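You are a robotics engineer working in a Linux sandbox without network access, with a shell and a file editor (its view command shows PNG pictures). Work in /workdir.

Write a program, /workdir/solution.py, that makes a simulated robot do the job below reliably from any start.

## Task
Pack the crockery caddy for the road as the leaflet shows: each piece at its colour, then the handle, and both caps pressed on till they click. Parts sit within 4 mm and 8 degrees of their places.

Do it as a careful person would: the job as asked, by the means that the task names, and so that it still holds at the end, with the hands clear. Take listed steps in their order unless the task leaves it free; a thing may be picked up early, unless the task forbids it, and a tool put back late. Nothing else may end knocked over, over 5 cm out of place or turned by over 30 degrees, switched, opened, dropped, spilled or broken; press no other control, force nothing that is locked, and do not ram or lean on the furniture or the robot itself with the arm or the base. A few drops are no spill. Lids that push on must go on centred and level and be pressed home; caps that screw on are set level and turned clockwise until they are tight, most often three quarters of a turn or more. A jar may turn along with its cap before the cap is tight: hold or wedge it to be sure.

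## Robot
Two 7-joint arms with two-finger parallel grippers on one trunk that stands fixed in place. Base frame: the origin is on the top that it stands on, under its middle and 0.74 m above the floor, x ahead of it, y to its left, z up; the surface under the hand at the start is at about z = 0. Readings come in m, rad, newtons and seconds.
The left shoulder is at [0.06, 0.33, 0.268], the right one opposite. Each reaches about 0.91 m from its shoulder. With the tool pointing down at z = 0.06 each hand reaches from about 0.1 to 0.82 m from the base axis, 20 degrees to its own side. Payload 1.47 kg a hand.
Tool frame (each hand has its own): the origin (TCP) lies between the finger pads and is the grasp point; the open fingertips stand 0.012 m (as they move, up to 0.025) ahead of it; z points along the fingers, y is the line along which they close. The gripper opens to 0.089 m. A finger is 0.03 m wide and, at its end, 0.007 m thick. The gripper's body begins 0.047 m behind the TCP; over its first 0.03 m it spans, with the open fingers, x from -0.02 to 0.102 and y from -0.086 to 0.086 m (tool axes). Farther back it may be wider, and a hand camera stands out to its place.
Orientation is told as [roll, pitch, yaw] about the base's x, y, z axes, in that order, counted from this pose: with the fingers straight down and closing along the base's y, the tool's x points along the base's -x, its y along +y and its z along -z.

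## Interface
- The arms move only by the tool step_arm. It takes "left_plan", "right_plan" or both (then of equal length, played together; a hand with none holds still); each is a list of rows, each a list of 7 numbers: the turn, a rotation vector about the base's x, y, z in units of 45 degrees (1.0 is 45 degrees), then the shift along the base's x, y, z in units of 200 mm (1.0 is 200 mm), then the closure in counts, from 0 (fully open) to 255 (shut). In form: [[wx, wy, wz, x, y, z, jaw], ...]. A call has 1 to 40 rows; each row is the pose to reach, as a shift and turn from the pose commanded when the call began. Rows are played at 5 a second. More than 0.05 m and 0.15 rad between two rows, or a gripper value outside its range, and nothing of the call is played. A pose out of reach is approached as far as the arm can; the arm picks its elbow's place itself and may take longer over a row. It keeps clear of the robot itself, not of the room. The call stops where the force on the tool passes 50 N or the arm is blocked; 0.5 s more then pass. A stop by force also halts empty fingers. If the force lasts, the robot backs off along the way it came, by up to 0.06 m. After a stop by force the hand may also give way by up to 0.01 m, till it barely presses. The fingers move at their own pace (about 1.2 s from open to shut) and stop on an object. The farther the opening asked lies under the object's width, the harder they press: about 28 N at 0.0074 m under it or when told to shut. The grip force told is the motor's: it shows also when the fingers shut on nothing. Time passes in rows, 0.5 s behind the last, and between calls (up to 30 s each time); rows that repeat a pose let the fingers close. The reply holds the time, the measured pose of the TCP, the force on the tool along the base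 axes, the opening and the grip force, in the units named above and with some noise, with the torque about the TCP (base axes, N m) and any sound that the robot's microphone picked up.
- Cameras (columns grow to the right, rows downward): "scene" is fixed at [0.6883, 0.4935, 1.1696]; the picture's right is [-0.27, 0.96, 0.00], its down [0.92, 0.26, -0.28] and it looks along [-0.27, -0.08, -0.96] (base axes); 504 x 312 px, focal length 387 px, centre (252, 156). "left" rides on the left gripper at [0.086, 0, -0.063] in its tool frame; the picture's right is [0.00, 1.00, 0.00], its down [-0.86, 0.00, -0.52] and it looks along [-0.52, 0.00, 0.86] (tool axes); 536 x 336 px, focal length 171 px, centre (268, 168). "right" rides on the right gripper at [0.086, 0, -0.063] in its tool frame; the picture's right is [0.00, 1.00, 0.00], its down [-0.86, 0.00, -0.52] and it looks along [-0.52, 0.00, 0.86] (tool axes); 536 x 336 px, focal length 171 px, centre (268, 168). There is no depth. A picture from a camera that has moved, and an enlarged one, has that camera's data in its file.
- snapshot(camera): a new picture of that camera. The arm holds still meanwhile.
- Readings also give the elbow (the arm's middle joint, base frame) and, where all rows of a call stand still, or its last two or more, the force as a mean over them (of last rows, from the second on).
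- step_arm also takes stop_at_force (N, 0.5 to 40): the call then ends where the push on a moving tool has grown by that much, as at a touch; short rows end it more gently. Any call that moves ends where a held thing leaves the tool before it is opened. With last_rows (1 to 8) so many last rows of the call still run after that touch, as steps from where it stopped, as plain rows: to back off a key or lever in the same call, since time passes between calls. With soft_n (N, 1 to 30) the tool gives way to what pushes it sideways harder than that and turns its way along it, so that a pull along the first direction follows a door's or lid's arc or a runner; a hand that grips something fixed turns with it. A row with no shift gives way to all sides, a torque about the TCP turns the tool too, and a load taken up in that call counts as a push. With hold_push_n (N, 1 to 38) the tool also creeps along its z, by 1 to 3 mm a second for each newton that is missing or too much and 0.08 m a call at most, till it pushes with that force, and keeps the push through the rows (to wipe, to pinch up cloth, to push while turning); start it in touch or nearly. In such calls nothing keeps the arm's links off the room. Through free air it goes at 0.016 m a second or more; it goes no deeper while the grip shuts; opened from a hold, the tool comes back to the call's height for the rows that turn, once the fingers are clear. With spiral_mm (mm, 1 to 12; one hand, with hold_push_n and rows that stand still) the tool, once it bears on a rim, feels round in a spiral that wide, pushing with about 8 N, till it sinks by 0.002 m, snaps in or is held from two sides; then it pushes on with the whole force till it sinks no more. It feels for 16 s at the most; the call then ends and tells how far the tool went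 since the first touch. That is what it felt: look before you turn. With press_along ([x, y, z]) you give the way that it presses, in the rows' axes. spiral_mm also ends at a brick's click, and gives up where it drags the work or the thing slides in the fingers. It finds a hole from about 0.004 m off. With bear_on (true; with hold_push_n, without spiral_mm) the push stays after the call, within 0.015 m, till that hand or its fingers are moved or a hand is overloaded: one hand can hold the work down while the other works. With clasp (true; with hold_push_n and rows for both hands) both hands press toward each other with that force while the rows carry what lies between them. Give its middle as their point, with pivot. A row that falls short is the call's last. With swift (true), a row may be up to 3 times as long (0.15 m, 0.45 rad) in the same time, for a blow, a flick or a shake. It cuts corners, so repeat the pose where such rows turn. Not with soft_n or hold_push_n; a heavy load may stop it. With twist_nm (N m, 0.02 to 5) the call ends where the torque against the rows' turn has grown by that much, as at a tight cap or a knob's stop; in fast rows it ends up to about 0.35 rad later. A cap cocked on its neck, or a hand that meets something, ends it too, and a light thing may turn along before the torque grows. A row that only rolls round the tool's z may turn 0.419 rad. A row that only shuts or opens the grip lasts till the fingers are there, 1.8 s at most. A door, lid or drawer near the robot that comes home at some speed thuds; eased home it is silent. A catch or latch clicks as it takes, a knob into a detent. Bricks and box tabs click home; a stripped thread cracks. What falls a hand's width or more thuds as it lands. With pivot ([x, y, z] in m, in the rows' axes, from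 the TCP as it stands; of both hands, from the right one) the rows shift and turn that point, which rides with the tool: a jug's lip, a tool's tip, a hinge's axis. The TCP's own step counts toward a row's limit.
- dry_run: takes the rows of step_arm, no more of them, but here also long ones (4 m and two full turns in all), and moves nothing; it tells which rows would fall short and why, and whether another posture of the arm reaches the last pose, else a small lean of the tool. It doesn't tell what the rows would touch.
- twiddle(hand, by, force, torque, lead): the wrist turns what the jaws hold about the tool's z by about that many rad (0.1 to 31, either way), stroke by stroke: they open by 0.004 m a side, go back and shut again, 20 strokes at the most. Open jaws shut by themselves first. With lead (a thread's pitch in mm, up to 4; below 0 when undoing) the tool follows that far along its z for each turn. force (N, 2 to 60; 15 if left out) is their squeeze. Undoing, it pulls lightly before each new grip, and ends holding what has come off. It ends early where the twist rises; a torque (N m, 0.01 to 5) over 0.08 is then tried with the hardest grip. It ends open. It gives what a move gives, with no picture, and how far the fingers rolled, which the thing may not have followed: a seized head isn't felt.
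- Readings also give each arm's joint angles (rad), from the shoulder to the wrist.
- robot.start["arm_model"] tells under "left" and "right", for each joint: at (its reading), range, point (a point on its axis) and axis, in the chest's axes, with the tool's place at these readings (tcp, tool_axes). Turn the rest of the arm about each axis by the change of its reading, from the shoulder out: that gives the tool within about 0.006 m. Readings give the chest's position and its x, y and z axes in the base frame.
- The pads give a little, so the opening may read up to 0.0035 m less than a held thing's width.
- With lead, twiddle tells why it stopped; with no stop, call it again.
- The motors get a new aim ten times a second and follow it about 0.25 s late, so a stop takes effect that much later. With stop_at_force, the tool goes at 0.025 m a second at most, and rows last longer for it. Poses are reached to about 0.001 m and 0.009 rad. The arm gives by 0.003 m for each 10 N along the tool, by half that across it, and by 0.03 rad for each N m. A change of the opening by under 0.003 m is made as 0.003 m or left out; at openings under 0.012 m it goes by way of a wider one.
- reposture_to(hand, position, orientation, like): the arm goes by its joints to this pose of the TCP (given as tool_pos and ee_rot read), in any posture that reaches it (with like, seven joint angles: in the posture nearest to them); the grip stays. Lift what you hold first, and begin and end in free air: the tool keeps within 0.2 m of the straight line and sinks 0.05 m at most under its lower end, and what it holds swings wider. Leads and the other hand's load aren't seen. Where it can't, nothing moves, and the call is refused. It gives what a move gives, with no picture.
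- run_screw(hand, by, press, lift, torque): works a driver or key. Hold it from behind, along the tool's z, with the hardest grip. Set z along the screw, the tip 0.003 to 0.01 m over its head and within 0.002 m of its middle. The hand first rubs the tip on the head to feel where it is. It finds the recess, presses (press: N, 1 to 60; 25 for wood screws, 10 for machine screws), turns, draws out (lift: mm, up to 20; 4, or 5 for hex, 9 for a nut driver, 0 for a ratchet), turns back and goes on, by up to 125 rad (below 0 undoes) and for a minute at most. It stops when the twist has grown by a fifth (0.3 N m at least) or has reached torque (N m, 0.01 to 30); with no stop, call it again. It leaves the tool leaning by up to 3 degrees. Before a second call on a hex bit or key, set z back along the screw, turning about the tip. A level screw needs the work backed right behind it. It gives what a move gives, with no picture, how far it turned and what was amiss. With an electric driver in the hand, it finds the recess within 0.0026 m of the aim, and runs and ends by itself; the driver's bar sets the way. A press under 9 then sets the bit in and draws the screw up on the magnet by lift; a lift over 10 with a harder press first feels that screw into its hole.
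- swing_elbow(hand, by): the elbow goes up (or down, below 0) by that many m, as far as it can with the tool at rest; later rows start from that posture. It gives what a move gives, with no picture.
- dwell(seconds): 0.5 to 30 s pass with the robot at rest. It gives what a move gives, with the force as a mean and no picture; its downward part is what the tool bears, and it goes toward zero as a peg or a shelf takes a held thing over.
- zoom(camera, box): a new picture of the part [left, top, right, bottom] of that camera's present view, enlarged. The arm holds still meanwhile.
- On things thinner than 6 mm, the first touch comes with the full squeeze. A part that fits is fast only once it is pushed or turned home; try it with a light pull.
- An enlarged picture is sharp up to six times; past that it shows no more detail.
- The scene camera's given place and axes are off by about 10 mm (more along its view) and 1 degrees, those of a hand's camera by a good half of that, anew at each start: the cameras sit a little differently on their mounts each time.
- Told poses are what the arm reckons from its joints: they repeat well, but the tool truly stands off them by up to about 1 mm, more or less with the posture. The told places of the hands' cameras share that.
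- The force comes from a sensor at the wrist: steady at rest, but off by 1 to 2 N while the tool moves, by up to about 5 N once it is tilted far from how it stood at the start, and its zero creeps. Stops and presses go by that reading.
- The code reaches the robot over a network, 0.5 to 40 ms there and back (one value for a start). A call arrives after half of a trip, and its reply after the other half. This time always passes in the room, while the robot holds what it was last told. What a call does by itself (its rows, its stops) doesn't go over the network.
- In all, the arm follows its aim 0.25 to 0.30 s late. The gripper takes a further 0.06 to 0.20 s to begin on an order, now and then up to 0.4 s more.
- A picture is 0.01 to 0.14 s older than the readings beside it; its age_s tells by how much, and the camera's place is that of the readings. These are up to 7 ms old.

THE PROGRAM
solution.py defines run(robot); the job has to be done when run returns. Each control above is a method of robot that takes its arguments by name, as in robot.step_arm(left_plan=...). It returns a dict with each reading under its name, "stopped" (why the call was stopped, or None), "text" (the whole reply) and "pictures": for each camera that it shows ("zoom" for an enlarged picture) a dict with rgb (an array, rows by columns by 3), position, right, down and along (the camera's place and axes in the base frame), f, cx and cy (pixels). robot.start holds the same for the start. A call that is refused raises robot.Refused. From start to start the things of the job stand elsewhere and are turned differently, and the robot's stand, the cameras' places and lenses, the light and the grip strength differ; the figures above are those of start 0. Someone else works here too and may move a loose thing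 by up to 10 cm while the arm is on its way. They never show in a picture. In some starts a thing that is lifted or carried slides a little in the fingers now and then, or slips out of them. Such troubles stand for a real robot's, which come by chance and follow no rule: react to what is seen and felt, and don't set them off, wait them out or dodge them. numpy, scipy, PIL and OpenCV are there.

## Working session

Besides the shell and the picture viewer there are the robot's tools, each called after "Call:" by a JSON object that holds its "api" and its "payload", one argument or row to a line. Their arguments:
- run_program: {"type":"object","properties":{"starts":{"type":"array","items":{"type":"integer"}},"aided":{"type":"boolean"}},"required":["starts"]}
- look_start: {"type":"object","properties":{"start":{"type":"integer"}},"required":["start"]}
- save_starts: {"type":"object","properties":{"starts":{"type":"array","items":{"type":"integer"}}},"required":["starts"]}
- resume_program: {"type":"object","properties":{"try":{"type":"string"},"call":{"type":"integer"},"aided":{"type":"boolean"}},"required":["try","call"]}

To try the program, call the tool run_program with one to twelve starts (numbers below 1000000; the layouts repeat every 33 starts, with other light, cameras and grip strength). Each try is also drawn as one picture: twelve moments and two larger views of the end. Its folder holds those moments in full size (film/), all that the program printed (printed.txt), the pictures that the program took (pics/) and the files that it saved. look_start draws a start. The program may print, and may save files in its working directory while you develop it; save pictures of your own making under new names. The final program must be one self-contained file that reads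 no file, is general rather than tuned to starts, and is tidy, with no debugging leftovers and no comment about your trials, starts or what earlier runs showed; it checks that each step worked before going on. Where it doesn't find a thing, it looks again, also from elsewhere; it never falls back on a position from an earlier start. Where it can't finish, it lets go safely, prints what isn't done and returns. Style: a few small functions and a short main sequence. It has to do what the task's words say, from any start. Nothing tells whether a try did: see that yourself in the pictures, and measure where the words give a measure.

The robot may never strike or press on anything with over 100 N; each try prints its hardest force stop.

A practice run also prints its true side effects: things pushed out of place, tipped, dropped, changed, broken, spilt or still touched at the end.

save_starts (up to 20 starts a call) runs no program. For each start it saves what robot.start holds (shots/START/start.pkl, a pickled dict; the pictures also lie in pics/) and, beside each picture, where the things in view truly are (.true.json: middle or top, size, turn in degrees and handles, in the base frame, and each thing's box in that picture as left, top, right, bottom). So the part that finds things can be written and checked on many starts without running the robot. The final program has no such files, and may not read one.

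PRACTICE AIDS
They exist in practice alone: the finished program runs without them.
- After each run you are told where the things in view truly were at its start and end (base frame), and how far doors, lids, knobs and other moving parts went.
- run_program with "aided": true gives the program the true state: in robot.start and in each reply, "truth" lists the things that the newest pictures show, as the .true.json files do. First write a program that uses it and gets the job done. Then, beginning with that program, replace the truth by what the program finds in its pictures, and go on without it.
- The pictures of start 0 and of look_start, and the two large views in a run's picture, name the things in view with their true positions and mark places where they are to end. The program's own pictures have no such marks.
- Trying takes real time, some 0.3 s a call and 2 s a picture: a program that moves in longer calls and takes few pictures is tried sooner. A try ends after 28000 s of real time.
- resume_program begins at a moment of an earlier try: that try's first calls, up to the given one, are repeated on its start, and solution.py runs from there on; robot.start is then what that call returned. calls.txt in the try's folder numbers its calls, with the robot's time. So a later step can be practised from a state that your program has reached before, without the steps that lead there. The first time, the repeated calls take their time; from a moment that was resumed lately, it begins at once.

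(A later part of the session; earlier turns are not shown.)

```bash
cd /workdir && cat src/c_*.py src/d_*.py
```

```text
# ---------------------------------------------------------------- arms

DOWN = np.diag([-1., 1, -1, 1])
WIDEST = .0888
LINK_RADII = np.array([.056, .058, .052, .052, .058, .056, .052, .052, .055, .05, .058, .055, .052, .045])


def tool_pose(at, yaw, tilt=0.0):
    return frame(at) @ spin("z", yaw) @ spin("y", tilt) @ DOWN


PARKED = dict(left=tool_pose((.36, .72, .36), -1.7, -.6), right=tool_pose((.40, -.46, .35), 1.7, -.7))


def fingertip(width):
    """How far the fingertips stand ahead of the TCP at this opening."""
    return np.sqrt(.055 ** 2 - (width / 2 - .009) ** 2) - .030


def hand_blocks(width):
    """Fingers and body of the gripper, each as the corners of its far and its near face."""
    tip, half = fingertip(width), width / 2
    blocks = [(box((-.015, .015), (s * half, s * (half + .007)), [tip]),
               box((-.017, .017), (s * half, s * (half + .034)), [tip - .06])) for s in (-1, 1)]
    for xs, y, zs in [((-.02, .02), half + .042, (-.045, -.085)), ((-.038, .038), .054, (-.075, -.16)),
                      ((.04, .103), .022, (-.047, -.12)), ((-.056, -.04), .02, (-.07, -.12))]:
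        blocks.append(tuple(box(xs, (-y, y), [z]) for z in zs))
    return blocks


@cache
def hand_points(width):
    """Points all over the gripper's surface, in the tool frame."""
    points = []
    for far, near in hand_blocks(width):
        corners = np.array([far, near]).reshape(2, 2, 2, 3)
        sides = near[2] - near[0], near[1] - near[0], near[0] - far[0]
        grid = box(*[np.linspace(0, 1, int(norm(side) / .012) + 2) for side in sides])
        u, v, w = (np.c_[1 - t, t] for t in grid[(grid % 1 == 0).any(1)].T)
        points.append(np.einsum("ni,nj,nk,kijc->nc", u, v, w, corners))
    return np.vstack(points)


class Arm:
    """One arm: its kinematics, its moves and its camera."""

    def __init__(self, robot, side):
        self.robot, self.side = robot, side
        model, chest = robot.start["arm_model"][side], np.array(robot.start["chest position"])
        self.zero, self.limits = np.array(model["at"]), np.array(model["range"])
        self.points = np.array(model["point"]) + chest
        self.axes = model["axis"] / norm(model["axis"], axis=1, keepdims=True)
        self.rest = frame(model["tcp"] + chest)
        self.rest[:3, :3] = np.transpose(model["tool_axes"])
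        self.foot = column(.062, 0, .34, self.points[0])
        self.parked = self.posture(PARKED[side][None])[0][0]
        self.mount = np.eye(4)      # from the camera's told pose to its true one
        self.gain = np.ones(3, np.float32)
        self.opening = WIDEST       # as last asked
        self.clicked = False
        self.read(robot.start)

    def read(self, reply):
        turn = Rotation.from_euler("xyz", reply[self.side + "_ee_rot"]).as_rotvec()
        self.pose = frame(reply[self.side + "_tool_pos"], turn) @ DOWN
        self.joints = np.array(reply[self.side + "_joint angles"])
        self.width = reply[self.side + "_width"]
        self.force = np.array(reply[self.side + "_ft_force"])
        self.clicked |= any(sound in str(reply.get("heard")) for sound in ("click", "snap"))
        return reply["stopped"]

    def forward(self, joints):
        """For each row of joint angles: the tool's pose, and a point and the axis of each joint."""
        chain, points, axes = np.tile(np.eye(4), (len(joints), 1, 1)), [], []
        for point, axis, angles in zip(self.points, self.axes, (joints - self.zero).T):
            points.append(chain[:, :3, :3] @ point + chain[:, :3, 3])
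            axes.append(chain[:, :3, :3] @ axis)
            chain = chain @ frame(point, np.outer(angles, axis)) @ frame(-point)
        return chain @ self.rest, np.stack(points, 1), np.stack(axes, 1)

    def links(self, joints):
        """For each row of joint angles: the middles of balls that cover the links, from the shoulder out."""
        tool, points, axes = self.forward(joints)
        shoulder, upper, elbow, wrist, hand = points[:, (0, 2, 3, 4, 6)].swapaxes(0, 1)
        forearm = wrist - .65 * axes[:, 4] * ((wrist - elbow) * axes[:, 4]).sum(1, keepdims=True)
        reach, along = upper - shoulder, tool[:, :3, 2]
        return np.stack([shoulder - .065 * axes[:, 1], shoulder + .33 * reach - .055 * axes[:, 1], shoulder + .35 * reach,
                         shoulder + .65 * reach, upper, elbow, elbow + .055 * axes[:, 3], (elbow + forearm) / 2 + .045 * axes[:, 3],
                         forearm, (forearm + wrist) / 2, wrist, hand - .085 * along, hand, hand + .07 * along], 1)

    def follow(self, joints, poses, free=np.ones(7), steps=12):
        """The joint angles that small steps lead to, and by how much they miss the poses."""
        for _ in range(steps):
            reached, points, axes = self.forward(joints)
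            shift, turn = offset(reached, poses)
            miss = np.c_[shift, .3 * turn]
            rates = np.concatenate([np.cross(axes, reached[:, None, :3, 3] - points), .3 * axes], 2) * free[:, None]
            step = (rates @ np.linalg.solve(rates.swapaxes(1, 2) @ rates + 1e-5 * np.eye(6), miss[..., None]))[..., 0]
            joints = joints + step / np.maximum(1, abs(step).max(1, keepdims=True) / .3)
        return joints, norm(miss, axis=1)

    def posture(self, poses, swing=0.0):
        """Joint angles for the poses with the elbow swung aside by that much, and their miss."""
        wrist = poses[:, :3, 3] - .247 * poses[:, :3, 2] - self.points[0]
        bearing = np.arctan2(wrist[:, 1], wrist[:, 0])
        yaw, way = np.arctan2(-poses[:, 0, 1], poses[:, 1, 1]), np.sign(self.axes[0, 2])
        joints = np.tile([0, -.2, 0, 2., 0, 1.3, 0], (len(poses), 1))
        joints[:, 0], joints[:, 2] = way * bearing - swing, swing
        joints[:, 6] = way * (np.pi - (yaw - bearing) % (2 * np.pi))
        joints, miss = self.follow(joints, poses, np.arange(7) != 2, 16)
        joints[:, 6] = (joints[:, 6] + np.pi) % (2 * np.pi) - np.pi
        return joints, miss

    def order(self, control, **arguments):
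        """Gives the robot an order; tells why it stopped on the way, if it did."""
        try:
            return self.read(getattr(self.robot, control)(**arguments))
        except self.robot.Refused as refusal:
            raise Trouble(f"the robot refused a move ({refusal})") from refusal

    def play(self, shifts, turns=0, **options):
        """Plays these shifts and turns, one a row."""
        jaw = round(255 * float(np.clip(1 - self.opening / WIDEST, 0, 1)))
        shifts, turns = np.broadcast_arrays(shifts, turns)
        rows = [np.r_[turn / (np.pi / 4), shift / .2].tolist() + [jaw] for shift, turn in zip(shifts, turns)]
        return self.order("step_arm", **{self.side + "_plan": rows}, **options)

    def move(self, pose, stride=.045, **options):
        """Goes straight to the pose."""
        shift, turn = offset(self.pose, pose)
        count = min(int(max(norm(shift) / stride, norm(turn) / .13)) + 1, 39)
        parts = np.minimum(np.arange(1, count + 2) / count, 1)
        return self.play(np.outer(parts, shift), np.outer(parts, turn), **options)

    def stay(self, rows=3, **options):
        return self.play(np.zeros((rows, 3)), **options)

    def grip(self, opening):
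        self.opening = opening
        self.stay()

    def swing(self, joints):
        """Goes by the joints to this posture."""
        pose = self.forward(joints[None])[0][0]
        turn = Rotation.from_matrix((pose @ DOWN)[:3, :3]).as_euler("xyz")
        return self.order("reposture_to", hand=self.side, position=pose[:3, 3].tolist(),
                          orientation=turn.tolist(), like=joints.tolist())

# ---------------------------------------------------------------- seeing

TABLE_COLOUR = np.array([205, 175, 140.])
TINTS = dict(red=(1, -1, 0), yellow=(0, 1, -1), green=(-1, 1, 0), blue=(-1, 0, 1), wood=(1, 0, -1),
             white=(.4, .4, .4), black=(-.4, -.4, -.4))
TESTS = dict(red=lambda r, g, b: r > 1.6 * g,
             yellow=lambda r, g, b: (b < .52 * g) & (g > .66 * r) & (g < r),
             green=lambda r, g, b: (g > 1.2 * r) & (g > 1.2 * b),
             blue=lambda r, g, b: (b > 1.3 * r) & (b > 1.1 * g),
             wood=lambda r, g, b: (r > 1.3 * g) & (r < 1.7 * g) & (b < .7 * g),
             black=lambda r, g, b: r + g + b < 270,
             grey=lambda r, g, b: (b > .76 * r) & (b < 1.2 * r) & (r > 70),
             white=lambda r, g, b: b > 175,
             paper=lambda r, g, b: (b > .76 * r) & (g > 125))
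TABLE = (-.1, -.4, .62, 1.0)        # where things are looked for: least x and y, most x and y
CELL = .003
COARSE = (.012, .008, .005, .003, .002, .0015)  # how far from an outline its edge is sought, step by step
FINE = COARSE[2:]


class View:
    """A picture from a hand's camera, with the fingers blanked out."""

    def __init__(self, picture, arm, wide):
        self.arm, self.tool, self.width, self.wide = arm, arm.pose, arm.width, wide
        self.told = frame(picture["position"], Rotation.from_matrix(
            np.transpose([picture["right"], picture["down"], picture["along"]])).as_rotvec())
        self.focal, self.centre = picture["f"], np.array([picture["cx"], picture["cy"]]) - .5
        self.raw = picture["rgb"]
        self.develop()

    def develop(self):
        self.image = cv2.GaussianBlur(self.raw.astype(np.float32), (0, 0), .7) * self.arm.gain
        for far, near in hand_blocks(self.width)[:3]:
            self.blank(apply(self.tool, np.r_[far, near]), .001)

    def blank(self, points, margin):
        """Blanks out the convex body round these points."""
        pixels = np.vstack([self.project(points + shift)[0] for shift in box(*[(-margin, margin)] * 3)])
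        cv2.fillConvexPoly(self.image, cv2.convexHull(pixels.astype(np.int32)), (np.nan,) * 3)

    @property
    def pose(self):
        return self.told @ self.arm.mount

    def corrected(self, change):
        """The same picture, as from a camera whose pose is changed by that much."""
        view = copy(self)
        view.told = change @ self.told
        return view

    def project(self, points):
        local = apply(inv(self.pose), points)
        return self.focal * local[:, :2] / np.maximum(local[:, 2:], .005) + self.centre, local[:, 2]

    @property
    def size(self):
        return np.array(self.raw.shape[1::-1])

    def shows(self, points, blockers=()):
        """The share of the points that are in sight."""
        pixels, depth = self.project(points)
        inside = (depth > .02) & (pixels > 0).all(1) & (pixels < self.size - 1).all(1)
        clear = np.isfinite(self.image[pixels[inside, 1].astype(int), pixels[inside, 0].astype(int), 0])
        return (clear & ~hidden(blockers, self.pose[:3, 3], points[inside])).sum() / len(points)

    def box_round(self, points):
        """The part of the picture to enlarge so as to see these points."""
        pixels = np.clip(self.project(points)[0], 0, self.size)
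        half = self.size / 2 * np.clip(((np.ptp(pixels, axis=0) + 24) / self.size).max(), .17, .9)
        middle = np.clip((pixels.min(0) + pixels.max(0)) / 2, half, self.size - half)
        return np.r_[middle - half, middle + half].tolist()

    def from_above(self, image, z, area):
        """The image as it falls on the level z: rows along x, columns along y, NaN where it doesn't."""
        lens = np.array([[self.focal, 0, self.centre[0]], [0, self.focal, self.centre[1]], [0, 0, 1]])
        level = np.array([[0, CELL, area[0]], [CELL, 0, area[1]], [0, 0, z], [0, 0, 1]])
        warp = lens @ inv(self.pose)[:3] @ level
        rows, columns = round((area[2] - area[0]) / CELL), round((area[3] - area[1]) / CELL)
        result = cv2.warpPerspective(image, warp, (columns, rows), flags=cv2.INTER_LINEAR | cv2.WARP_INVERSE_MAP,
                                     borderValue=(np.nan,) * 3)
        result[warp[2, 0] * np.arange(columns) + warp[2, 1] * np.arange(rows)[:, None] + warp[2, 2] < .02] = np.nan
        return result

    def trace(self, points, colour, reach, blockers):
        """Seeks the edge of a convex feature along its outline.

        Gives a row for each spot in sight: the spot, the outline's normal there, how far along it
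        the edge lies (NaN if there is none) and the size of a pixel."""
        pixels, depth = self.project(points)
        if depth.min() < .01 or (pixels.max(0) < 0).any() or (pixels.min(0) > self.size).any():
            return np.empty((0, 8))
        first = cv2.convexHull(pixels.astype(np.float32), returnPoints=False)[:, 0]
        second = np.roll(first, -1)
        sides = pixels[second] - pixels[first]
        lengths = norm(sides, axis=1) + 1e-9
        sides = sides / lengths[:, None]
        bends = norm(np.roll(sides, 1, 0) - sides, axis=1) + norm(np.roll(sides, -1, 0) - sides, axis=1)
        ends = np.r_[0, np.cumsum(lengths / lengths.sum() + .5 * bends / (bends.sum() + 1e-9) * np.minimum(1, lengths / .3))]
        count = int(np.clip(lengths.sum() / 5, 8, 80))
        side, part = np.divmod(np.interp((np.arange(count) + .5) / count * ends[-1], ends, np.arange(len(ends))), 1)
        side = side.astype(int)
        spots = points[first[side]] + part[:, None] * (points[second[side]] - points[first[side]])
        normals = sides[side] @ [[0, -1], [1, 0]]
        pixels, depth = self.project(spots)

        span = np.maximum(reach * self.focal / depth, 2.5)
        across = np.linspace(-1, 1, 2 * int(min(40, span.max() * 1.5)) + 1)

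        def sample(shift):
            at = (pixels[:, None] + (np.outer(span, across) + shift)[..., None] * normals[:, None]).astype(np.float32)
            return cv2.remap(self.image, at, None, cv2.INTER_LINEAR, borderValue=(np.nan,) * 3)

        inside = sample(-1)
        step = inside - sample(1)
        strength = step @ np.float32(TINTS[colour]) if colour in TINTS else .6 * norm(step, axis=2)
        left, middle, right = strength[:, :-2], strength[:, 1:-1], strength[:, 2:]
        peaks = np.where((middle >= left) & (middle > right) & (middle > 5), np.sqrt(abs(middle)), 0)
        for other in COLOURS:
            if colour in COLOURS and colour != other:
                peaks[TESTS[other](*cv2.split(inside[:, 1:-1]))] = 0
        best = np.arange(count), np.argmax(peaks * (1 - .6 * across[1:-1] ** 2), 1)
        fraction = .5 * (left - right)[best] / np.minimum((left - 2 * middle + right)[best], -1e-6)
        found = np.where(peaks[best] > 0, span * (across[best[1] + 1] + fraction * (across[1] - across[0])), np.nan)

        pixel = depth / self.focal
        slant = ((pixels - self.centre) * normals).sum(1) / self.focal
        rows = np.c_[spots, np.c_[normals, -slant] @ self.pose[:3, :3].T, found * pixel, pixel]
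        rows = rows[np.isfinite(strength[:, len(across) // 2])]
        return rows[~hidden(blockers, self.pose[:3, 3], rows[:, :3])]


def balance(arm, views):
    """Sets the camera's gains so that the table has its usual colour."""
    table = np.vstack([view.from_above(view.image, 0, (.1, -.2, .5, .8))[::4, ::4].reshape(-1, 3) for view in views])
    table = table[table.sum(1) > np.nanmedian(table.sum(1))]
    arm.gain = np.float32(arm.gain * TABLE_COLOUR / np.median(table, 0))
    for view in views:
        view.develop()


def is_free(shape, pose, blockers):
    return all(gap(planes, apply(pose, shape.middle)) > .003 for planes in blockers)


def candidates(shape, views, area, blockers, count=4):
    """The free poses at which the colours in the pictures speak most for the shape."""
    border = int(max(norm(points, axis=1).max() for points, _, _ in shape.marks) / CELL) + 2
    wider = np.add(area, np.array([-1, -1, 1, 1]) * border * CELL)
    masks, layers = {}, {}

    def layer(colour, z):
        if colour not in masks:
            masks[colour] = [TESTS[colour](*cv2.split(view.image)) + 0 * view.image[..., 0] for view in views]
        if (colour, z) not in layers:
            seen = np.array([view.from_above(mask, z, wider) for view, mask in zip(views, masks[colour])])
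            layers[colour, z] = np.nansum(seen, 0) / (np.isfinite(seen).sum(0) + np.float32(.5))
        return layers[colour, z]

    votes = []
    for attitude in shape.rests:
        vote = 0
        for points, colour, weight in shape.marks:
            for x, y, z in np.rint(apply(attitude, points) / CELL).astype(int):
                vote = vote + weight / len(points) * layer(colour, z * CELL)[border + x:x - border, border + y:y - border]
        votes.append(vote)
    which, vote = np.argmax(votes, 0), np.max(votes, 0)
    poses = []
    while len(poses) < count and vote.max() > .1:
        i, j = np.unravel_index(vote.argmax(), vote.shape)
        pose = frame((area[0] + i * CELL, area[1] + j * CELL, 0)) @ shape.rests[which[i, j]]
        if is_free(shape, pose, blockers):
            poses.append(pose)
        vote[max(i - 6, 0):i + 7, max(j - 6, 0):j + 7] = 0
    return poses


def edges(outlines, pose, views, reach, blockers):
    return np.vstack([view.trace(apply(pose, points), colour, reach, blockers)
                      for view in views for points, colour in outlines])


def fit(outlines, pose, views, blockers=(), slack=STANDING, reaches=COARSE, about=None, arm=None):
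    """Moves the pose until the outlines lie on edges; with an arm, its camera's mount as well.

    The slack is told in the frame about, by default the pose's own."""
    slack = np.r_[slack, np.full(6 * bool(arm), .02)]
    total, pivot = np.zeros(len(slack)), np.eye(4) if about is None else inv(pose) @ about
    for reach in reaches:
        rates, misses = [], []
        for view in views:
            rows = edges(outlines, pose, [view], reach, blockers)
            rows = rows[np.isfinite(rows[:, 6])]
            spots, normals = rows[:, :3], rows[:, 3:6]
            frames = [(1, pose @ pivot)] + [(-1, view.pose)] * bool(arm)
            rates.append(np.hstack([sign * part @ at[:3, :3] for sign, at in frames
                                    for part in (normals, np.cross(spots - at[:3, 3], normals))]))
            misses.append(rows[:, 6:])
        rates, (miss, pixel) = np.vstack(rates), np.vstack(misses).T
        noise, step = np.hypot(pixel, .0005), np.zeros(len(slack))
        for scale in (reach, reach / 2, reach / 4, reach / 6, reach / 6):
            weight = 1 / noise ** 2 / (1 + ((miss - rates @ step) / np.maximum(scale, pixel / 2)) ** 2)
            step = np.linalg.solve(rates.T * weight @ rates + np.diag(slack ** -2), rates.T @ (weight * miss) - total / slack ** 2)
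        pose, total = pose @ pivot @ frame(step[:3], step[3:6]) @ inv(pivot), total + step
        if arm:
            arm.mount = arm.mount @ frame(step[6:9], step[9:])
    return pose


def support(outlines, pose, views, blockers=(), tolerance=.001):
    miss, pixel = edges(outlines, pose, views, 3 * tolerance, blockers)[:, 6:].T
    return np.nansum(np.exp(-(miss / np.hypot(.7 * pixel, tolerance)) ** 2)) / (len(miss) + 10)


def search(shape, views, blockers, area):
    """The pose within the area at which the pictures show the shape best, and how well they do."""
    wide = [view for view in views if view.wide]
    plain = shape.outlines if shape.doubts is None else shape.outlines[:1]
    reaches = (.03, .02) * bool(norm(shape.middle) > .15) + COARSE
    poses = [fit(plain, pose, wide, blockers, shape.slack, reaches) for pose in candidates(shape, wide, area, blockers)]
    poses = [pose for pose in poses if is_free(shape, pose, blockers)]
    if not poses:
        return None, 0
    pose = max(poses, key=lambda pose: support(plain, pose, wide, blockers))
    if shape.doubts is not None:
        pose = max(pose @ shape.doubts, key=lambda pose: support(shape.outlines[1:], pose, views, blockers, .0015))
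        twins = pose @ shape.doubts[::len(shape.doubts) // 2]
        pose = max((fit(shape.outlines, twin, views, blockers, shape.slack, FINE) for twin in twins),
                   key=lambda pose: support(shape.outlines[1:], pose, views, blockers))
    return pose, support(shape.outlines, pose, wide, blockers)
```

```bash
cd /workdir && cat src/e_*.py src/dev.py
```

```text
# ---------------------------------------------------------------- planning

ROOM = [solid(box(*spans)) for spans in [((-1, 1), (-1.5, 1.5), (-1, 0)),           # the table
                                         ((-1, -.18), (-1.5, 1.5), (0, 2)),         # the wall behind it
                                         ((-.14, .042), (-.042, .042), (0, .11)),   # the robot's clamp
                                         ((-.08, -.01), (-.03, .03), (0, 2))]]      # and its pole
SWINGS = np.array([0, -.4, .4, -.8, .8, -1.2, 1.2])
ROOMY = 6       # a way that costs less than this is good enough
TRAVEL = .23        # hand and load travel above this height


def crowding(solids, points, least, scale, radius=0.0):
    """For each set of points: a cost that grows as they near the solids, and is infinite too near."""
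    cost = np.zeros(len(points))
    if len(points):
        centres = points.mean(1)
        spread = norm(points - centres[:, None], axis=2).max() + np.max(radius) + least + 5 * scale
        for planes in solids:
            near = (gap(planes, centres) < spread) & np.isfinite(cost)
            room = (gap(planes, points[near]) - radius).min(1) - least
            cost[near] += np.where(room > 0, np.exp(-abs(room) / scale), np.inf)
    return cost


def link_cost(arm, joints, solids):
    """The cost of each posture: the links near solids or the arm's own foot, the joints near their ends."""
    balls, others = arm.links(joints), [planes for planes in solids if planes is not arm.foot]
    play = np.minimum(joints - arm.limits[:, 0], arm.limits[:, 1] - joints).min(1)
    return 3 * (crowding(others, balls, .008, .015, LINK_RADII) + crowding([arm.foot], balls[:, 9:], .02, .02, LINK_RADII[9:])
                + np.where(play > .1, np.exp(-abs(play) / .15), np.inf))


@cache
def surroundings(arm):
    """What is always in the arm's way: the room, and the other arm where it is parked."""
    balls = arm.other.links(arm.other.parked[None])[0]
    bodies = [lathe((.7 * r, -.7 * r), (r, 0), (.7 * r, .7 * r), (0, r), (0, -r), n=8) + at for at, r in zip(balls, LINK_RADII + .02)]
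    return ROOM + [solid(np.vstack(bodies[a:b])) for a, b in [(0, 3), (2, 6), (5, 11), (10, 14)]]


def above(thing, pose, tools, width):
    """The tool poses raised to where the hand and the thing in it can travel."""
    lowest = np.minimum(apply(tools, hand_points(width))[..., 2].min(-1), apply(pose, thing.shape.points)[:, 2].min())
    return lifted(tools, np.maximum(TRAVEL - lowest, .04))


def grasps(grip):
    """The tool poses of this grip, in the thing's frame."""
    tools = tool_pose((0, 0, 0), np.add(grip.sides, np.pi / 2)[:, None], np.array([grip.leans])).reshape(-1, 4, 4)
    return frame(grip.pivot, (0, grip.slope, 0)) @ tools @ frame((0, 0, grip.bite - fingertip(grip.width)))


def hand_cost(tools, widths, solids, least):
    """The cost of each tool pose for the hand coming down open, and shut. The widths are those two openings."""
    cost = np.zeros(len(tools))
    for rise, width in [(0, widths[0]), (.05, widths[0]), (0, widths[1])]:
        ok = np.isfinite(cost)
        cost[ok] += crowding(solids, apply(lifted(tools[ok], rise), hand_points(width)), least, .006)
    return cost


def approach_costs(arms, thing, pose, holds, widths, solids, least=.001):
    """For each arm: the cost of each hold, turned in all ways that are alike, and the posture to come down from."""
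    tools = (pose @ thing.shape.alike @ holds[:, None]).reshape(-1, 4, 4)
    cost = hand_cost(tools, widths, solids, least) + np.where(tools[:, 2, 2] < -.5, 2 + 2 * tools[:, 2, 2], np.inf)
    for arm in arms:
        costs, postures = np.full(len(tools), np.inf), np.zeros((len(tools), 7))
        ok = np.isfinite(cost) & (norm(pose[:2, 3] - arm.points[0, :2]) < .8)
        costs[ok] = cost[ok] + hand_cost(tools[ok], widths, surroundings(arm), least)
        ok = np.isfinite(costs)
        if ok.any():
            low, swing = np.repeat(tools[ok], len(SWINGS), 0), np.tile(SWINGS, ok.sum())
            high = above(thing, pose, low, widths[1])
            start, miss = arm.posture(high, swing)
            total, joints = np.where(miss < 1e-4, .6 * abs(swing), np.inf), start.copy()
            for part in np.linspace(0, 1, 4):
                go = np.isfinite(total)
                if go.any():
                    joints[go], miss = arm.follow(joints[go], (high + part * (low - high))[go], steps=4)
                    total[go] += np.where(miss < 1e-4, link_cost(arm, joints[go], solids + surroundings(arm)) / 3, np.inf)
            best = total.reshape(ok.sum(), -1).argmin(1) + np.arange(ok.sum()) * len(SWINGS)
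            costs[ok], postures[ok] = costs[ok] + total[best], start[best]
        yield costs.reshape(len(holds), -1), postures.reshape(len(holds), -1, 7)


@dataclass
class Approach:
    """A way to bring an arm's hand to a thing: straight down from a posture."""
    cost: float
    arm: Arm
    posture: np.ndarray
    grip: Grip
    hold: np.ndarray        # the tool's pose in the thing's frame


def plan_take(arms, thing, goal, solids, busy):
    """The best way to take the thing so that it can be set down at the goal, or None."""
    ways = []
    for grip in thing.grips:
        holds = grasps(grip)
        takes = approach_costs(arms, thing, thing.pose, holds, (grip.opening, grip.width), solids)
        puts = approach_costs(arms, thing, goal, holds, (grip.loose, grip.width), solids)
        for arm, (take, postures), (put, _) in zip(arms, takes, puts):
            cost = take + put.min(1, keepdims=True) + (arm is not busy)
            i, j = np.unravel_index(cost.argmin(), cost.shape)
            ways.append(Approach(cost[i, j], arm, postures[i, j], grip, thing.shape.alike[j] @ holds[i]))
        way = min(ways, key=lambda way: way.cost)
        if way.cost < ROOMY:
            break
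    return way if np.isfinite(way.cost) else None


def plan_put(arm, thing, grip, hold, goal, solids):
    """The best way to set down at the goal a thing that is held like that, or None."""
    (cost, postures), = approach_costs([arm], thing, goal, hold[None], (grip.loose, grip.width), solids, -.002)
    j = cost.argmin()
    return Approach(cost[0, j], arm, postures[0, j], grip, thing.shape.alike[j] @ hold) if np.isfinite(cost[0, j]) else None


def free_spots(solids, near):
    """Upright poses on the table, well apart and turned in several ways; first the roomy ones near this point."""
    spots = box(np.arange(.2, .51, .02), np.arange(-.2, .85, .02), [.005])
    room = np.min([gap(planes, spots) for planes in solids], 0)
    merit = np.where(room > .05, np.minimum(room, .09) - .1 * norm(spots - near, axis=1), -np.inf)
    while np.isfinite(merit.max()):
        spot = spots[merit.argmax()]
        yield from frame(spot * (1, 1, 0)) @ ROUND[::6]
        merit[norm(spots - spot, axis=1) < .1] = -np.inf


def route(arm, end, points, solids):
    """Postures that lead the arm, and these points of its tool frame, freely to the end posture."""
    def cost(way):
        joints = np.vstack([np.linspace(a, b, 12)[1:] for a, b in zip(way, way[1:])])
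        crowded = crowding(solids, apply(arm.forward(joints)[0], points), .004, .012) + link_cost(arm, joints, solids)
        return crowded.max() + abs(np.diff(way, axis=0)).sum()

    solids, direct = solids + surroundings(arm), np.linspace(arm.joints, end, 3)
    ways = [direct[::2]]
    for rise in (.04, .08, .14, .2):
        raised = arm.follow(direct, lifted(arm.forward(direct)[0], rise))[0]
        ways += [np.r_[direct[:1], via, direct[2:]] for via in (raised[1:2], raised)]
    costs = [cost(way) for way in ways]
    if np.isinf(min(costs)):
        raise Trouble("there is no free way for the arm")
    way = ways[np.argmin(costs)]
    return [stop for a, b in zip(way, way[1:]) for stop in np.linspace(a, b, int(abs(b - a).max() / .9) + 2)[1:]]


# ================================================================ practice logging
import pickle as _pickle, time as _time, traceback as _tb, resource as _res
_N = [0, _time.time()]
def _log(name, k, r):
    r = dict(r)
    if r.get('pictures'): r['pictures'] = {c: {a: b for a, b in p.items() if a != 'rgb'} for c, p in r['pictures'].items()}
    with open('log.pkl', 'ab') as f: _pickle.dump((name, k, r, _time.time()), f)
    _N[0] += 1
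def note(*a):
    def f(x):
        if isinstance(x, np.ndarray): return '[' + ' '.join('%.1f' % v if abs(x).max() > .99 else '%.3f' % v for v in x.ravel()) + ']'
        return '%.3f' % x if isinstance(x, (float, np.floating)) else str(x)
    with open('notes.txt', 'a') as o: o.write('%4d ' % (_N[0] - 1) + ' '.join(map(f, a)) + '\n')
class _Spy:
    def __init__(s, robot):
        s._r = robot; s.start = robot.start; s.Refused = robot.Refused
        _log('start', {}, robot.start)
    def __getattr__(s, name):
        f = getattr(s._r, name)
        def call(**k):
            try:
                r = f(**k)
            except s._r.Refused as e:
                _log(name, k, {'refused': str(e)}); print('REFUSED', _N[0] - 1, name, str(e)[:200]); raise
            _log(name, k, r)
            if 'leant' in r['text']: print('LEANT', _N[0] - 1)
            return r
        return call
_run = run
def run(robot):
    try:
        _run(_Spy(robot))
    except Exception:
        print(_tb.format_exc()[-330:])
    finally:
        print('real s', round(_time.time() - _N[1]), 'cpu s', round(_time.process_time()), 'MB', _res.getrusage(_res.RUSAGE_SELF).ru_maxrss // 1024)
```

```bash
cd /workdir && cat src/f_*.py
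```

```text
# ---------------------------------------------------------------- the work

LOOKOUTS = dict(right=[((.36, -.12, .28), -2.9, .1), ((.30, .10, .28), -4.5, 0), ((.33, .20, .28), -3.0, -.2),
                       ((.28, .22, .28), -1.4, .35), ((.27, .12, .28), .2, 0), ((.25, -.05, .30), -1.5, .2)],
                left=[((.28, .72, .32), -1.57, .2), ((.42, .62, .30), -3.14, 0), ((.38, .47, .30), -4.7, 0),
                      ((.40, .18, .30), -4.7, 0), ((.42, 0, .30), -3.6, 0), ((.43, .30, .28), -3.14, 0),
                      ((.38, .42, .30), -1.3, 0)])
CHECKS = [LOOKOUTS["left"][k] for k in (3, 5, 6)]
TILES = ([20, 0, 288, 168], [248, 0, 516, 168], [134, 110, 402, 278])
SLID = (.002, .002, .006, 1e-5, 1e-5, 1e-5)     # how far a held thing may be off, in the tool frame
TILTED = (.003, .0015, .006, .05, .08, .01)
IN_SEAT = (.004, .004, .002, .07, .07, .1)      # and a packed thing, in its own
NEAR = .05      # the hand looks from this far above its grasp
FOUND = .3      # the least support for a thing that is there
GIVE = .00015   # how far the arm gives sideways for each newton
TRIES = 4
TAPS = lathe((.0009, 0), n=6), lathe((.0018, 0), n=12), lathe((.0027, 0), n=18)     # where to feel for a hole
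PRESSES = [Grip((0, np.copysign(.014, lean) * np.cos(lean), CAP_TOP + .014 * np.sin(abs(lean))), 0, 0, 0, (-lean,))
           for lean in (.17, -.17, .34, -.34, .5, -.5)]     # with the edge of the shut fingertips


class Cell:
    """The robot, and what it knows of the things on the table."""

    def __init__(self, robot):
        self.robot = robot
        self.arms = [Arm(robot, side) for side in LOOKOUTS]
        self.arms[0].other, self.arms[1].other = self.arms[::-1]
        self.arm = self.arms[1]     # the one at work; the other is parked
        self.steps = steps()
        self.caddy, self.rack = Thing("caddy", caddy()), Thing("plate rack", RACK)
        self.parts = [thing for step in self.steps for thing in step]
        self.sought = [Thing("leaflet", leaflet()), Thing("spoon stand", stand())] + self.parts
        self.held = self.grip = self.hold = self.origin = self.bias = None
        self.surveys = 0

    def blockers(self, *but):
        things = [thing for thing in [self.caddy, self.rack] + self.sought if thing.pose is not None and thing not in but]
        return [arm.foot for arm in self.arms] + [planes for thing in things for planes in thing.solids()]

    def goal(self, thing):
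        return self.caddy.pose @ thing.seat

    def place(self, thing, pose):
        """Takes note of where a thing is; what is packed goes with the caddy."""
        for part in self.parts:
            if thing is self.caddy and part.packed:
                part.pose = pose @ inv(thing.pose) @ part.pose
        thing.pose = pose

    def plan(self, thing, goal, without=()):
        return plan_take(self.arms, thing, goal, self.blockers(thing, *without), self.arm)

    # ------------------------------------------------------------ getting about

    def outline(self):
        """Points on the hand and on what it holds, in the tool frame."""
        if not self.held:
            return hand_points(self.arm.opening)
        return np.r_[hand_points(self.grip.width), apply(inv(self.hold), self.held.shape.points)]

    def is_holding(self):
        return self.held is not None and self.arm.width > self.grip.width / 2

    def travel(self, posture):
        for stop in route(self.arm, posture, self.outline(), self.blockers(self.held)):
            if self.arm.swing(stop):
                raise Trouble("the arm was stopped on its way")

    def use(self, arm):
        if arm is not self.arm:
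            self.travel(self.arm.parked)
            self.arm = arm

    def rise(self):
        """Goes straight up, gently at first, to where the hand can travel."""
        arm = self.arm
        height = TRAVEL - apply(arm.pose, self.outline())[:, 2].min()
        start = arm.pose
        if height > 0 and (arm.move(lifted(start, .03), stride=.01) or height > .03 and arm.move(lifted(start, height))):
            raise Trouble("the hand was stopped on its way up")

    # ------------------------------------------------------------ looking

    def look(self, *subjects, boxes=()):
        """A picture from the working hand, and enlargements of these boxes and sets of points."""
        arm = self.arm
        wide = View(self.robot.snapshot(camera=arm.side)["pictures"][arm.side], arm, True)
        boxes = list(boxes) + [wide.box_round(points) for points in subjects if wide.shows(points) > .1]
        return [wide] + [View(self.robot.zoom(camera=arm.side, box=b)["pictures"]["zoom"], arm, False) for b in boxes]

    def tour(self, arm, lookouts, *subjects, boxes=(), aside=0):
        views = []
        self.use(arm)
        for at, yaw, tilt in lookouts:
            pose = tool_pose(np.add(at, (.03 * aside, 0, .04 * aside)), yaw + .3 * aside, tilt)
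            try:
                self.travel(arm.posture(pose[None])[0][0])
            except Trouble as trouble:
                print("a lookout is out of reach:", trouble)
            views += self.look(*subjects, boxes=boxes)
        return views

    def calibrate(self, arm, views):
        """Sets the camera's colours by the table, and its place on the hand by the caddy."""
        balance(arm, views)
        outlines = self.caddy.shape.outlines
        for pose in candidates(self.caddy.shape, [view for view in views if view.wide], TABLE, []):
            pose = fit(outlines, pose, views, reaches=(.02, .015) + COARSE, arm=arm)
            if support(outlines, pose, views) > FOUND:
                for view in views:
                    view.develop()
                return pose
            arm.mount = np.eye(4)
        raise Trouble("the caddy is not to be seen")

    def is_there(self, thing, views):
        """Whether the pictures show the thing near where it is known to be; if so, that is corrected."""
        if thing.pose is None:
            return False
        shape, blockers = thing.shape, self.blockers(thing)
        pose = fit(shape.outlines, thing.pose, views, blockers, np.minimum(shape.slack, IN_SEAT), COARSE[1:])
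        score = support(shape.outlines, pose, views, blockers)
        note("  there", thing.name, (pose[:3, 3] - thing.pose[:3, 3]) * 1000, score)
        if score > FOUND:
            self.place(thing, pose)
        return score > FOUND

    def survey(self):
        """Finds all things from the lookouts of both hands, which differ from one survey to the next."""
        views, first, aside = [], self.caddy.pose is None, self.surveys % 2
        self.surveys += 1
        for arm in self.arms:
            own = self.tour(arm, LOOKOUTS[arm.side], boxes=TILES, aside=aside)
            found = self.calibrate(arm, own) if first else self.caddy.pose
            views += own
        self.caddy.pose = found
        if not first:
            self.find_again(self.caddy, views, TABLE)
        lost = [thing for thing in self.sought if not thing.packed and not self.is_there(thing, views)]
        for thing in lost:
            thing.pose = None
        for thing in lost:
            pose, score = search(thing.shape, views, self.blockers(), TABLE)
            thing.pose = pose if score > FOUND else None
            note("  search", thing.name, None if pose is None else pose[:3, 3], score) if not first or score < .38 else 0
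        plates = np.array([thing.pose for thing in self.steps[0] if thing.pose is not None])
        if first and len(plates):
            self.rack.pose = frame(plates[:, :3, 3].mean(0) * (1, 1, 0), (0, 0, np.arctan2(*plates[0, 1::-1, 0])))

    def find_again(self, thing, views, area):
        """If the thing is in plain view but no longer where it was, finds it within the area; tells if it did."""
        shape, blockers = thing.shape, self.blockers(thing, *[part for part in self.parts if part.packed and thing is self.caddy])
        spots = edges(shape.outlines, thing.pose, views, .002, blockers)
        before = support(shape.outlines, thing.pose, views, blockers, .002)
        if before > FOUND / 2 or len(spots) < 12 or max(view.shows(thing.points, blockers) for view in views if view.wide) < .2:
            return False
        pose, score = search(shape, views, blockers, area)
        note("  doubt", thing.name, before, len(spots), score, None if pose is None else (pose - thing.pose)[:3, 3] * 1000)
        if score > FOUND + before:
            self.place(thing, pose)
        return score > FOUND + before

    def notice_changes(self, views):
        """Whether any loose thing near the hand has been moved; if so, it is found anew."""
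        near = [thing for thing in [self.caddy] + self.sought[1:] if thing.pose is not None and not thing.packed
                and thing is not self.held and norm((thing.pose - self.arm.pose)[:2, 3]) < .3]
        return any([self.find_again(thing, views, np.tile(thing.pose[:2, 3], 2) + (-.13, -.13, .13, .13)) for thing in near])

    def has_slid(self, *places):
        """Corrects the hold where the pictures from all these places agree on that; tells if it changed much."""
        arm, shape = self.arm, self.held.shape
        places = [[view.corrected(arm.pose @ self.bias @ inv(view.tool)) for view in views] for views in places]
        fingers = [solid(apply(arm.pose, np.r_[block])) for block in hand_blocks(arm.width)[:3]]

        def scores(pose):
            return np.array([support(shape.outlines, pose, views, fingers) for views in places])

        pose = before = arm.pose @ inv(self.hold)
        for slack, turns in [(SLID, [0]), (TILTED, [0, -.1, .1])]:
            starts = [lifted(arm.pose @ spin("y", turn) @ inv(self.hold), -drop) for drop in (0, .006) for turn in turns]
            fits = [fit(shape.outlines, start, sum(places, []), fingers, slack, FINE, about=arm.pose) for start in starts]
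            seen = max(fits, key=lambda seen: scores(seen).min())
            note("  hold", apply(seen - before, np.zeros((1, 3)))[0] * 1000, np.degrees(norm(offset(seen, before)[1])), scores(pose), scores(seen), "TAKEN" * int((scores(seen) > scores(pose) + .12).all()))
            if (scores(seen) > scores(pose) + .12).all():
                pose = seen
        self.hold = inv(pose) @ arm.pose
        return norm(offset(before, pose)[1]) > .05

    # ------------------------------------------------------------ handling

    def reach(self, thing, spot):
        """Brings the open fingers just above the thing, to take it to the spot or else to its place."""
        for _ in range(3):
            way = self.plan(thing, self.goal(thing) if spot is None else spot)
            if not way:
                raise Trouble("there is no room to take it")
            note(thing.name, way.cost, way.arm.side, "tilt", np.degrees(np.arcsin((thing.pose @ way.hold)[2, 0])))
            self.use(way.arm)
            self.travel(way.posture)
            if self.notice_changes(self.look(boxes=TILES)):
                continue
            self.arm.opening = way.grip.opening
            if self.arm.move(lifted(thing.pose @ way.hold, NEAR), stop_at_force=8):
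                raise Trouble("the hand met something")
            views = self.look(thing.points)
            if not self.notice_changes(views):
                if self.is_there(thing, views):
                    return way
                thing.pose = None
                raise Trouble("it is not where it was")
            self.rise()
        raise Trouble("things keep moving")

    def take(self, thing, spot=None):
        """Grips the thing and lifts it."""
        way = self.reach(thing, spot)
        arm, grip = way.arm, way.grip
        arm.move(lifted(thing.pose @ way.hold, NEAR - .008))
        if arm.move(thing.pose @ way.hold, stop_at_force=6):
            raise Trouble("the fingers met something")
        arm.grip(0)
        note("  width", arm.width * 1000, grip.width * 1000, arm.force)
        if not max(grip.width - .004, .0015) < arm.width < grip.width + .004:
            raise Trouble("the fingers did not close on it")
        views, outlines = self.look(thing.points), thing.shape.outlines
        seen = fit(outlines, thing.pose, views, self.blockers(thing), SLID, FINE, about=arm.pose)
        across = arm.pose[:3, 1] * (arm.pose[:3, 1] @ (seen - thing.pose)[:3, 3])
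        note("  bias", (seen - thing.pose)[:3, 3] * 1000, across * 1000, support(outlines, seen, views, self.blockers(thing)))
        if support(outlines, seen, views, self.blockers(thing)) < FOUND / 2:
            raise Trouble("it is not between the fingers as it should be")
        self.held, self.grip, self.origin = thing, grip, frame(across) @ thing.pose
        self.hold, self.bias = inv(self.origin) @ arm.pose, inv(arm.pose) @ self.origin @ inv(seen) @ arm.pose
        self.rise()

    def carry(self, spot=None):
        """Brings the held thing just above the spot, or else above its place, and gives the pictures from there."""
        arm, thing = self.arm, self.held
        for _ in range(TRIES):
            goal = self.goal(thing) if spot is None else spot
            way = plan_put(arm, thing, self.grip, self.hold, goal, self.blockers(thing))
            if not way:
                raise Trouble("there is no room to set it down")
            self.travel(way.posture)
            self.hold, thing.pose = way.hold, arm.pose @ inv(way.hold)
            high = self.look(thing.points, self.caddy.points)
            if self.notice_changes(high):
                continue
            stopped = arm.move(lifted(goal @ self.hold, thing.entry + .016), stop_at_force=6)
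            if not self.is_holding():
                raise Trouble("it slipped out of the fingers")
            thing.pose = arm.pose @ inv(self.hold)
            low = self.look(np.r_[thing.points, apply(goal, thing.shape.points)])
            if not self.has_slid(high[:2], low) and not stopped:
                return low
            self.rise()
        raise Trouble("it does not get near its place")

    def aim(self, views):
        """Corrects the caddy's pose by close pictures of the held thing's place; gives the tool's pose with it in there."""
        thing, outlines = self.held, self.caddy.shape.outlines
        thing.pose, mouth = self.arm.pose @ inv(self.hold), lifted(self.goal(thing), thing.entry)
        for view in views:
            for points, _ in thing.shape.outlines:
                view.blank(apply(thing.pose, points), .002)
        seen = fit(outlines, self.caddy.pose, views, self.blockers(), (.002, .002, .001, 1e-5, 1e-5, .005), FINE, about=frame(mouth[:3, 3]))
        shift = (seen @ thing.seat - self.goal(thing))[:3, 3]
        note("  caddy", shift * 1000, support(outlines, seen, views, self.blockers()))
        self.place(self.caddy, frame(shift * (1, 1, 0)) @ self.caddy.pose)
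        return self.goal(thing) @ self.hold

    def sinks_in(self, home):
        """Lowers the held thing till it bears; tells whether it went into its place."""
        arm = self.arm
        arm.move(frame(np.r_[(arm.pose - home)[:2, 3], -.002]) @ home, stride=.002, stop_at_force=4)
        note("  down", (arm.pose - home)[:3, 3] * 1000, arm.force)
        return self.is_holding() and (arm.pose - home)[2, 3] < min(.6 * self.held.entry, .012)

    def feel_for_hole(self):
        """Taps lightly round where the held thing bears, until it meets nothing."""
        arm, up = self.arm, np.array([0, 0, .0015])
        arm.play([up] * 3)
        free, taps = arm.force[2], np.vstack(TAPS)
        for shift in np.diff(taps, axis=0, prepend=0):
            arm.play([shift] * 2 + [shift - 2 * up] * 3)
            note("  tap", shift * 1000, arm.pose[:3, 3] * 1000, arm.force)
            if arm.force[2] < free + 1.5:
                return
            arm.play([2 * up] * 2)

    def insert(self):
        """Lowers the held thing into its place, feeling for the way in where it has to."""
        arm, thing = self.arm, self.held
        for _ in range(TRIES):
            home = self.aim(self.carry())
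            arm.move(lifted(home, (arm.pose - home)[2, 3]))
            if self.sinks_in(home):
                return
            if thing in self.steps[-1]:
                arm.stay(hold_push_n=10, spiral_mm=3, press_along=[0, 0, -1])
                note("  spiral", (arm.pose - home)[:3, 3] * 1000, arm.force, arm.width * 1000)
            else:
                self.feel_for_hole()
            if self.sinks_in(home):
                return
            self.rise()
        raise Trouble("it does not go into its place")

    def release(self, pose):
        """Lets go of the held thing, which stands at this pose."""
        self.held.pose, self.held = pose, None
        self.arm.grip(self.grip.loose)
        self.rise()

    def set_down(self, spot):
        self.carry(spot)
        home = spot @ self.hold
        self.arm.move(lifted(home, (self.arm.pose - home)[2, 3]))
        if not self.sinks_in(home):
            raise Trouble("something is in the way of setting it down")
        self.release(spot)

    def press(self, cap):
        """Presses the cap down with the shut fingertips, harder and harder, till it clicks."""
        way = self.plan(replace(cap, grips=PRESSES), cap.pose, [cap])
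        if not way:
            raise Trouble("there is no room to press it")
        note("press", way.cost, way.arm.side, np.degrees(np.arcsin((cap.pose @ way.hold)[2, 0])))
        arm = way.arm
        self.use(arm)
        arm.clicked = False
        arm.grip(0)
        self.travel(way.posture)
        arm.move(lifted(cap.pose @ way.hold, .008), stop_at_force=5)
        free = arm.force
        for _ in range(20):
            push = arm.force - free
            if arm.clicked or arm.play([np.r_[GIVE * push[:2], -.0015]] * 3):
                break
            note("  push", (arm.pose - cap.pose @ way.hold)[:3, 3] * 1000, arm.force - free, arm.clicked)
        self.rise()
        if not arm.clicked:
            raise Trouble("it does not click")

    def pack(self, thing):
        self.take(thing)
        self.arm.clicked = False
        self.insert()
        self.release(self.goal(thing))
        if thing in self.steps[-1] and not self.arm.clicked:
            self.press(thing)
        thing.packed = True

    def set_aside(self, thing):
        """Stands the thing on a free spot from which it can be packed."""
        for spot in free_spots(self.blockers(), self.caddy.pose[:3, 3]) if thing not in self.steps[0] else ():
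            if self.plan(thing, spot) and self.plan(replace(thing, pose=spot), self.goal(thing), self.parts):
                note("ASIDE", thing.name, spot[:2, 3])
                self.take(thing, spot)
                return self.set_down(spot)
        raise Trouble("there is no room to take it")

    def make_room(self, thing):
        """Sets aside a loose thing that is in the way of packing this one, or else this one."""
        ends = np.array([thing.pose, self.goal(thing)])
        others = [other for other in self.parts if other is not thing and not other.packed and other.pose is not None]
        others.sort(key=lambda other: norm((ends - other.pose)[:, :2, 3], axis=1).min())
        self.set_aside(next((other for k, other in enumerate(others[:4]) if self.plan(thing, ends[1], others[:k + 1])), thing))

    def will_be_cornered(self, thing):
        """Whether there will be no way to pack the thing once those before it are in the caddy."""
        before = [replace(part, pose=self.goal(part)) for part in self.parts[:self.parts.index(thing)]]
        solids = self.blockers(*self.parts) + [planes for part in before for planes in part.solids()]
        return not plan_take(self.arms, thing, self.goal(thing), solids, self.arm)

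    def recover(self):
        """Puts back what the hand still holds, and gets the hand clear."""
        arm = self.arm
        arm.stay()
        if self.is_holding():
            self.rise()
            return self.set_down(self.origin)
        if self.held:
            self.held.pose, self.held = self.origin, None
        elif arm.width > .001:
            arm.grip(min(round(arm.width + .01, 3), WIDEST))
        self.rise()

    def inspect(self, step):
        """Looks at the caddy from three sides; tells whether the step's things sit right, and unpacks those that don't."""
        packed = [thing for thing in self.parts if thing.packed]
        views = self.tour(self.arms[1], CHECKS, self.caddy.points, *[thing.points for thing in step if thing.packed])
        self.is_there(self.caddy, views)
        for thing in packed:
            shape, goal, blockers = thing.shape, self.goal(thing), self.blockers(thing)
            seen = fit(shape.outlines, goal, views, blockers, IN_SEAT, COARSE[1:])
            scores = [support(shape.outlines, pose, views, blockers) for pose in (goal, seen)]
            off = abs(apply(seen - goal, shape.middle)).max()
            note("  seated", thing.name, apply(seen - goal, shape.middle)[0] * 1000, np.degrees(offset(goal, seen)[1]), *scores) if thing in step or off > .002 else 0
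            if scores[1] < FOUND / 2 or off > .004 and scores[1] > scores[0] + .15:
                note("MISPLACED", thing.name)
                thing.pose, thing.packed = seen, thing not in step
        return all(thing.packed for thing in step)


def pack_next(cell, left):
    """Packs the first of these things that there is room for; else finds the first one or makes room for it."""
    thing = next((thing for thing in left if thing.pose is not None and cell.plan(thing, cell.goal(thing))), left[0])
    try:
        if thing.pose is None:
            thing.troubles += 1
            cell.survey()
        elif cell.plan(thing, cell.goal(thing)):
            cell.pack(thing)
        else:
            cell.make_room(thing)
    except Trouble as trouble:
        note("TROUBLE", thing.name, trouble)
        print(f"{thing.name}: {trouble}")
        thing.troubles += 1
        cell.recover()


def do_step(cell, step):
    """Packs the things of a step and checks that they sit right."""
    for _ in range(3 * len(step) + TRIES):
        left = [thing for thing in step if not thing.packed]
        if any(thing.troubles > TRIES for thing in left):
            break
        pack_next(cell, left)
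        if all(thing.packed for thing in step) and cell.inspect(step):
            return
    raise Trouble("a step could not be finished")


def run(robot):
    cell = Cell(robot)
    for arm in cell.arms:
        arm.move(lifted(arm.pose, max(0, .37 - arm.pose[2, 3])))
    try:
        cell.survey()
        for thing in cell.parts[4:]:
            if thing.pose is not None and cell.will_be_cornered(thing):
                try:
                    cell.set_aside(thing)
                except Trouble as trouble:
                    note("TROUBLE", thing.name, trouble)
                    cell.recover()
        for step in cell.steps:
            do_step(cell, step)
        cell.travel(cell.arm.parked)
    except Trouble as trouble:
        print(trouble)
    print("not done:", [thing.name for thing in cell.parts if not thing.packed])
```

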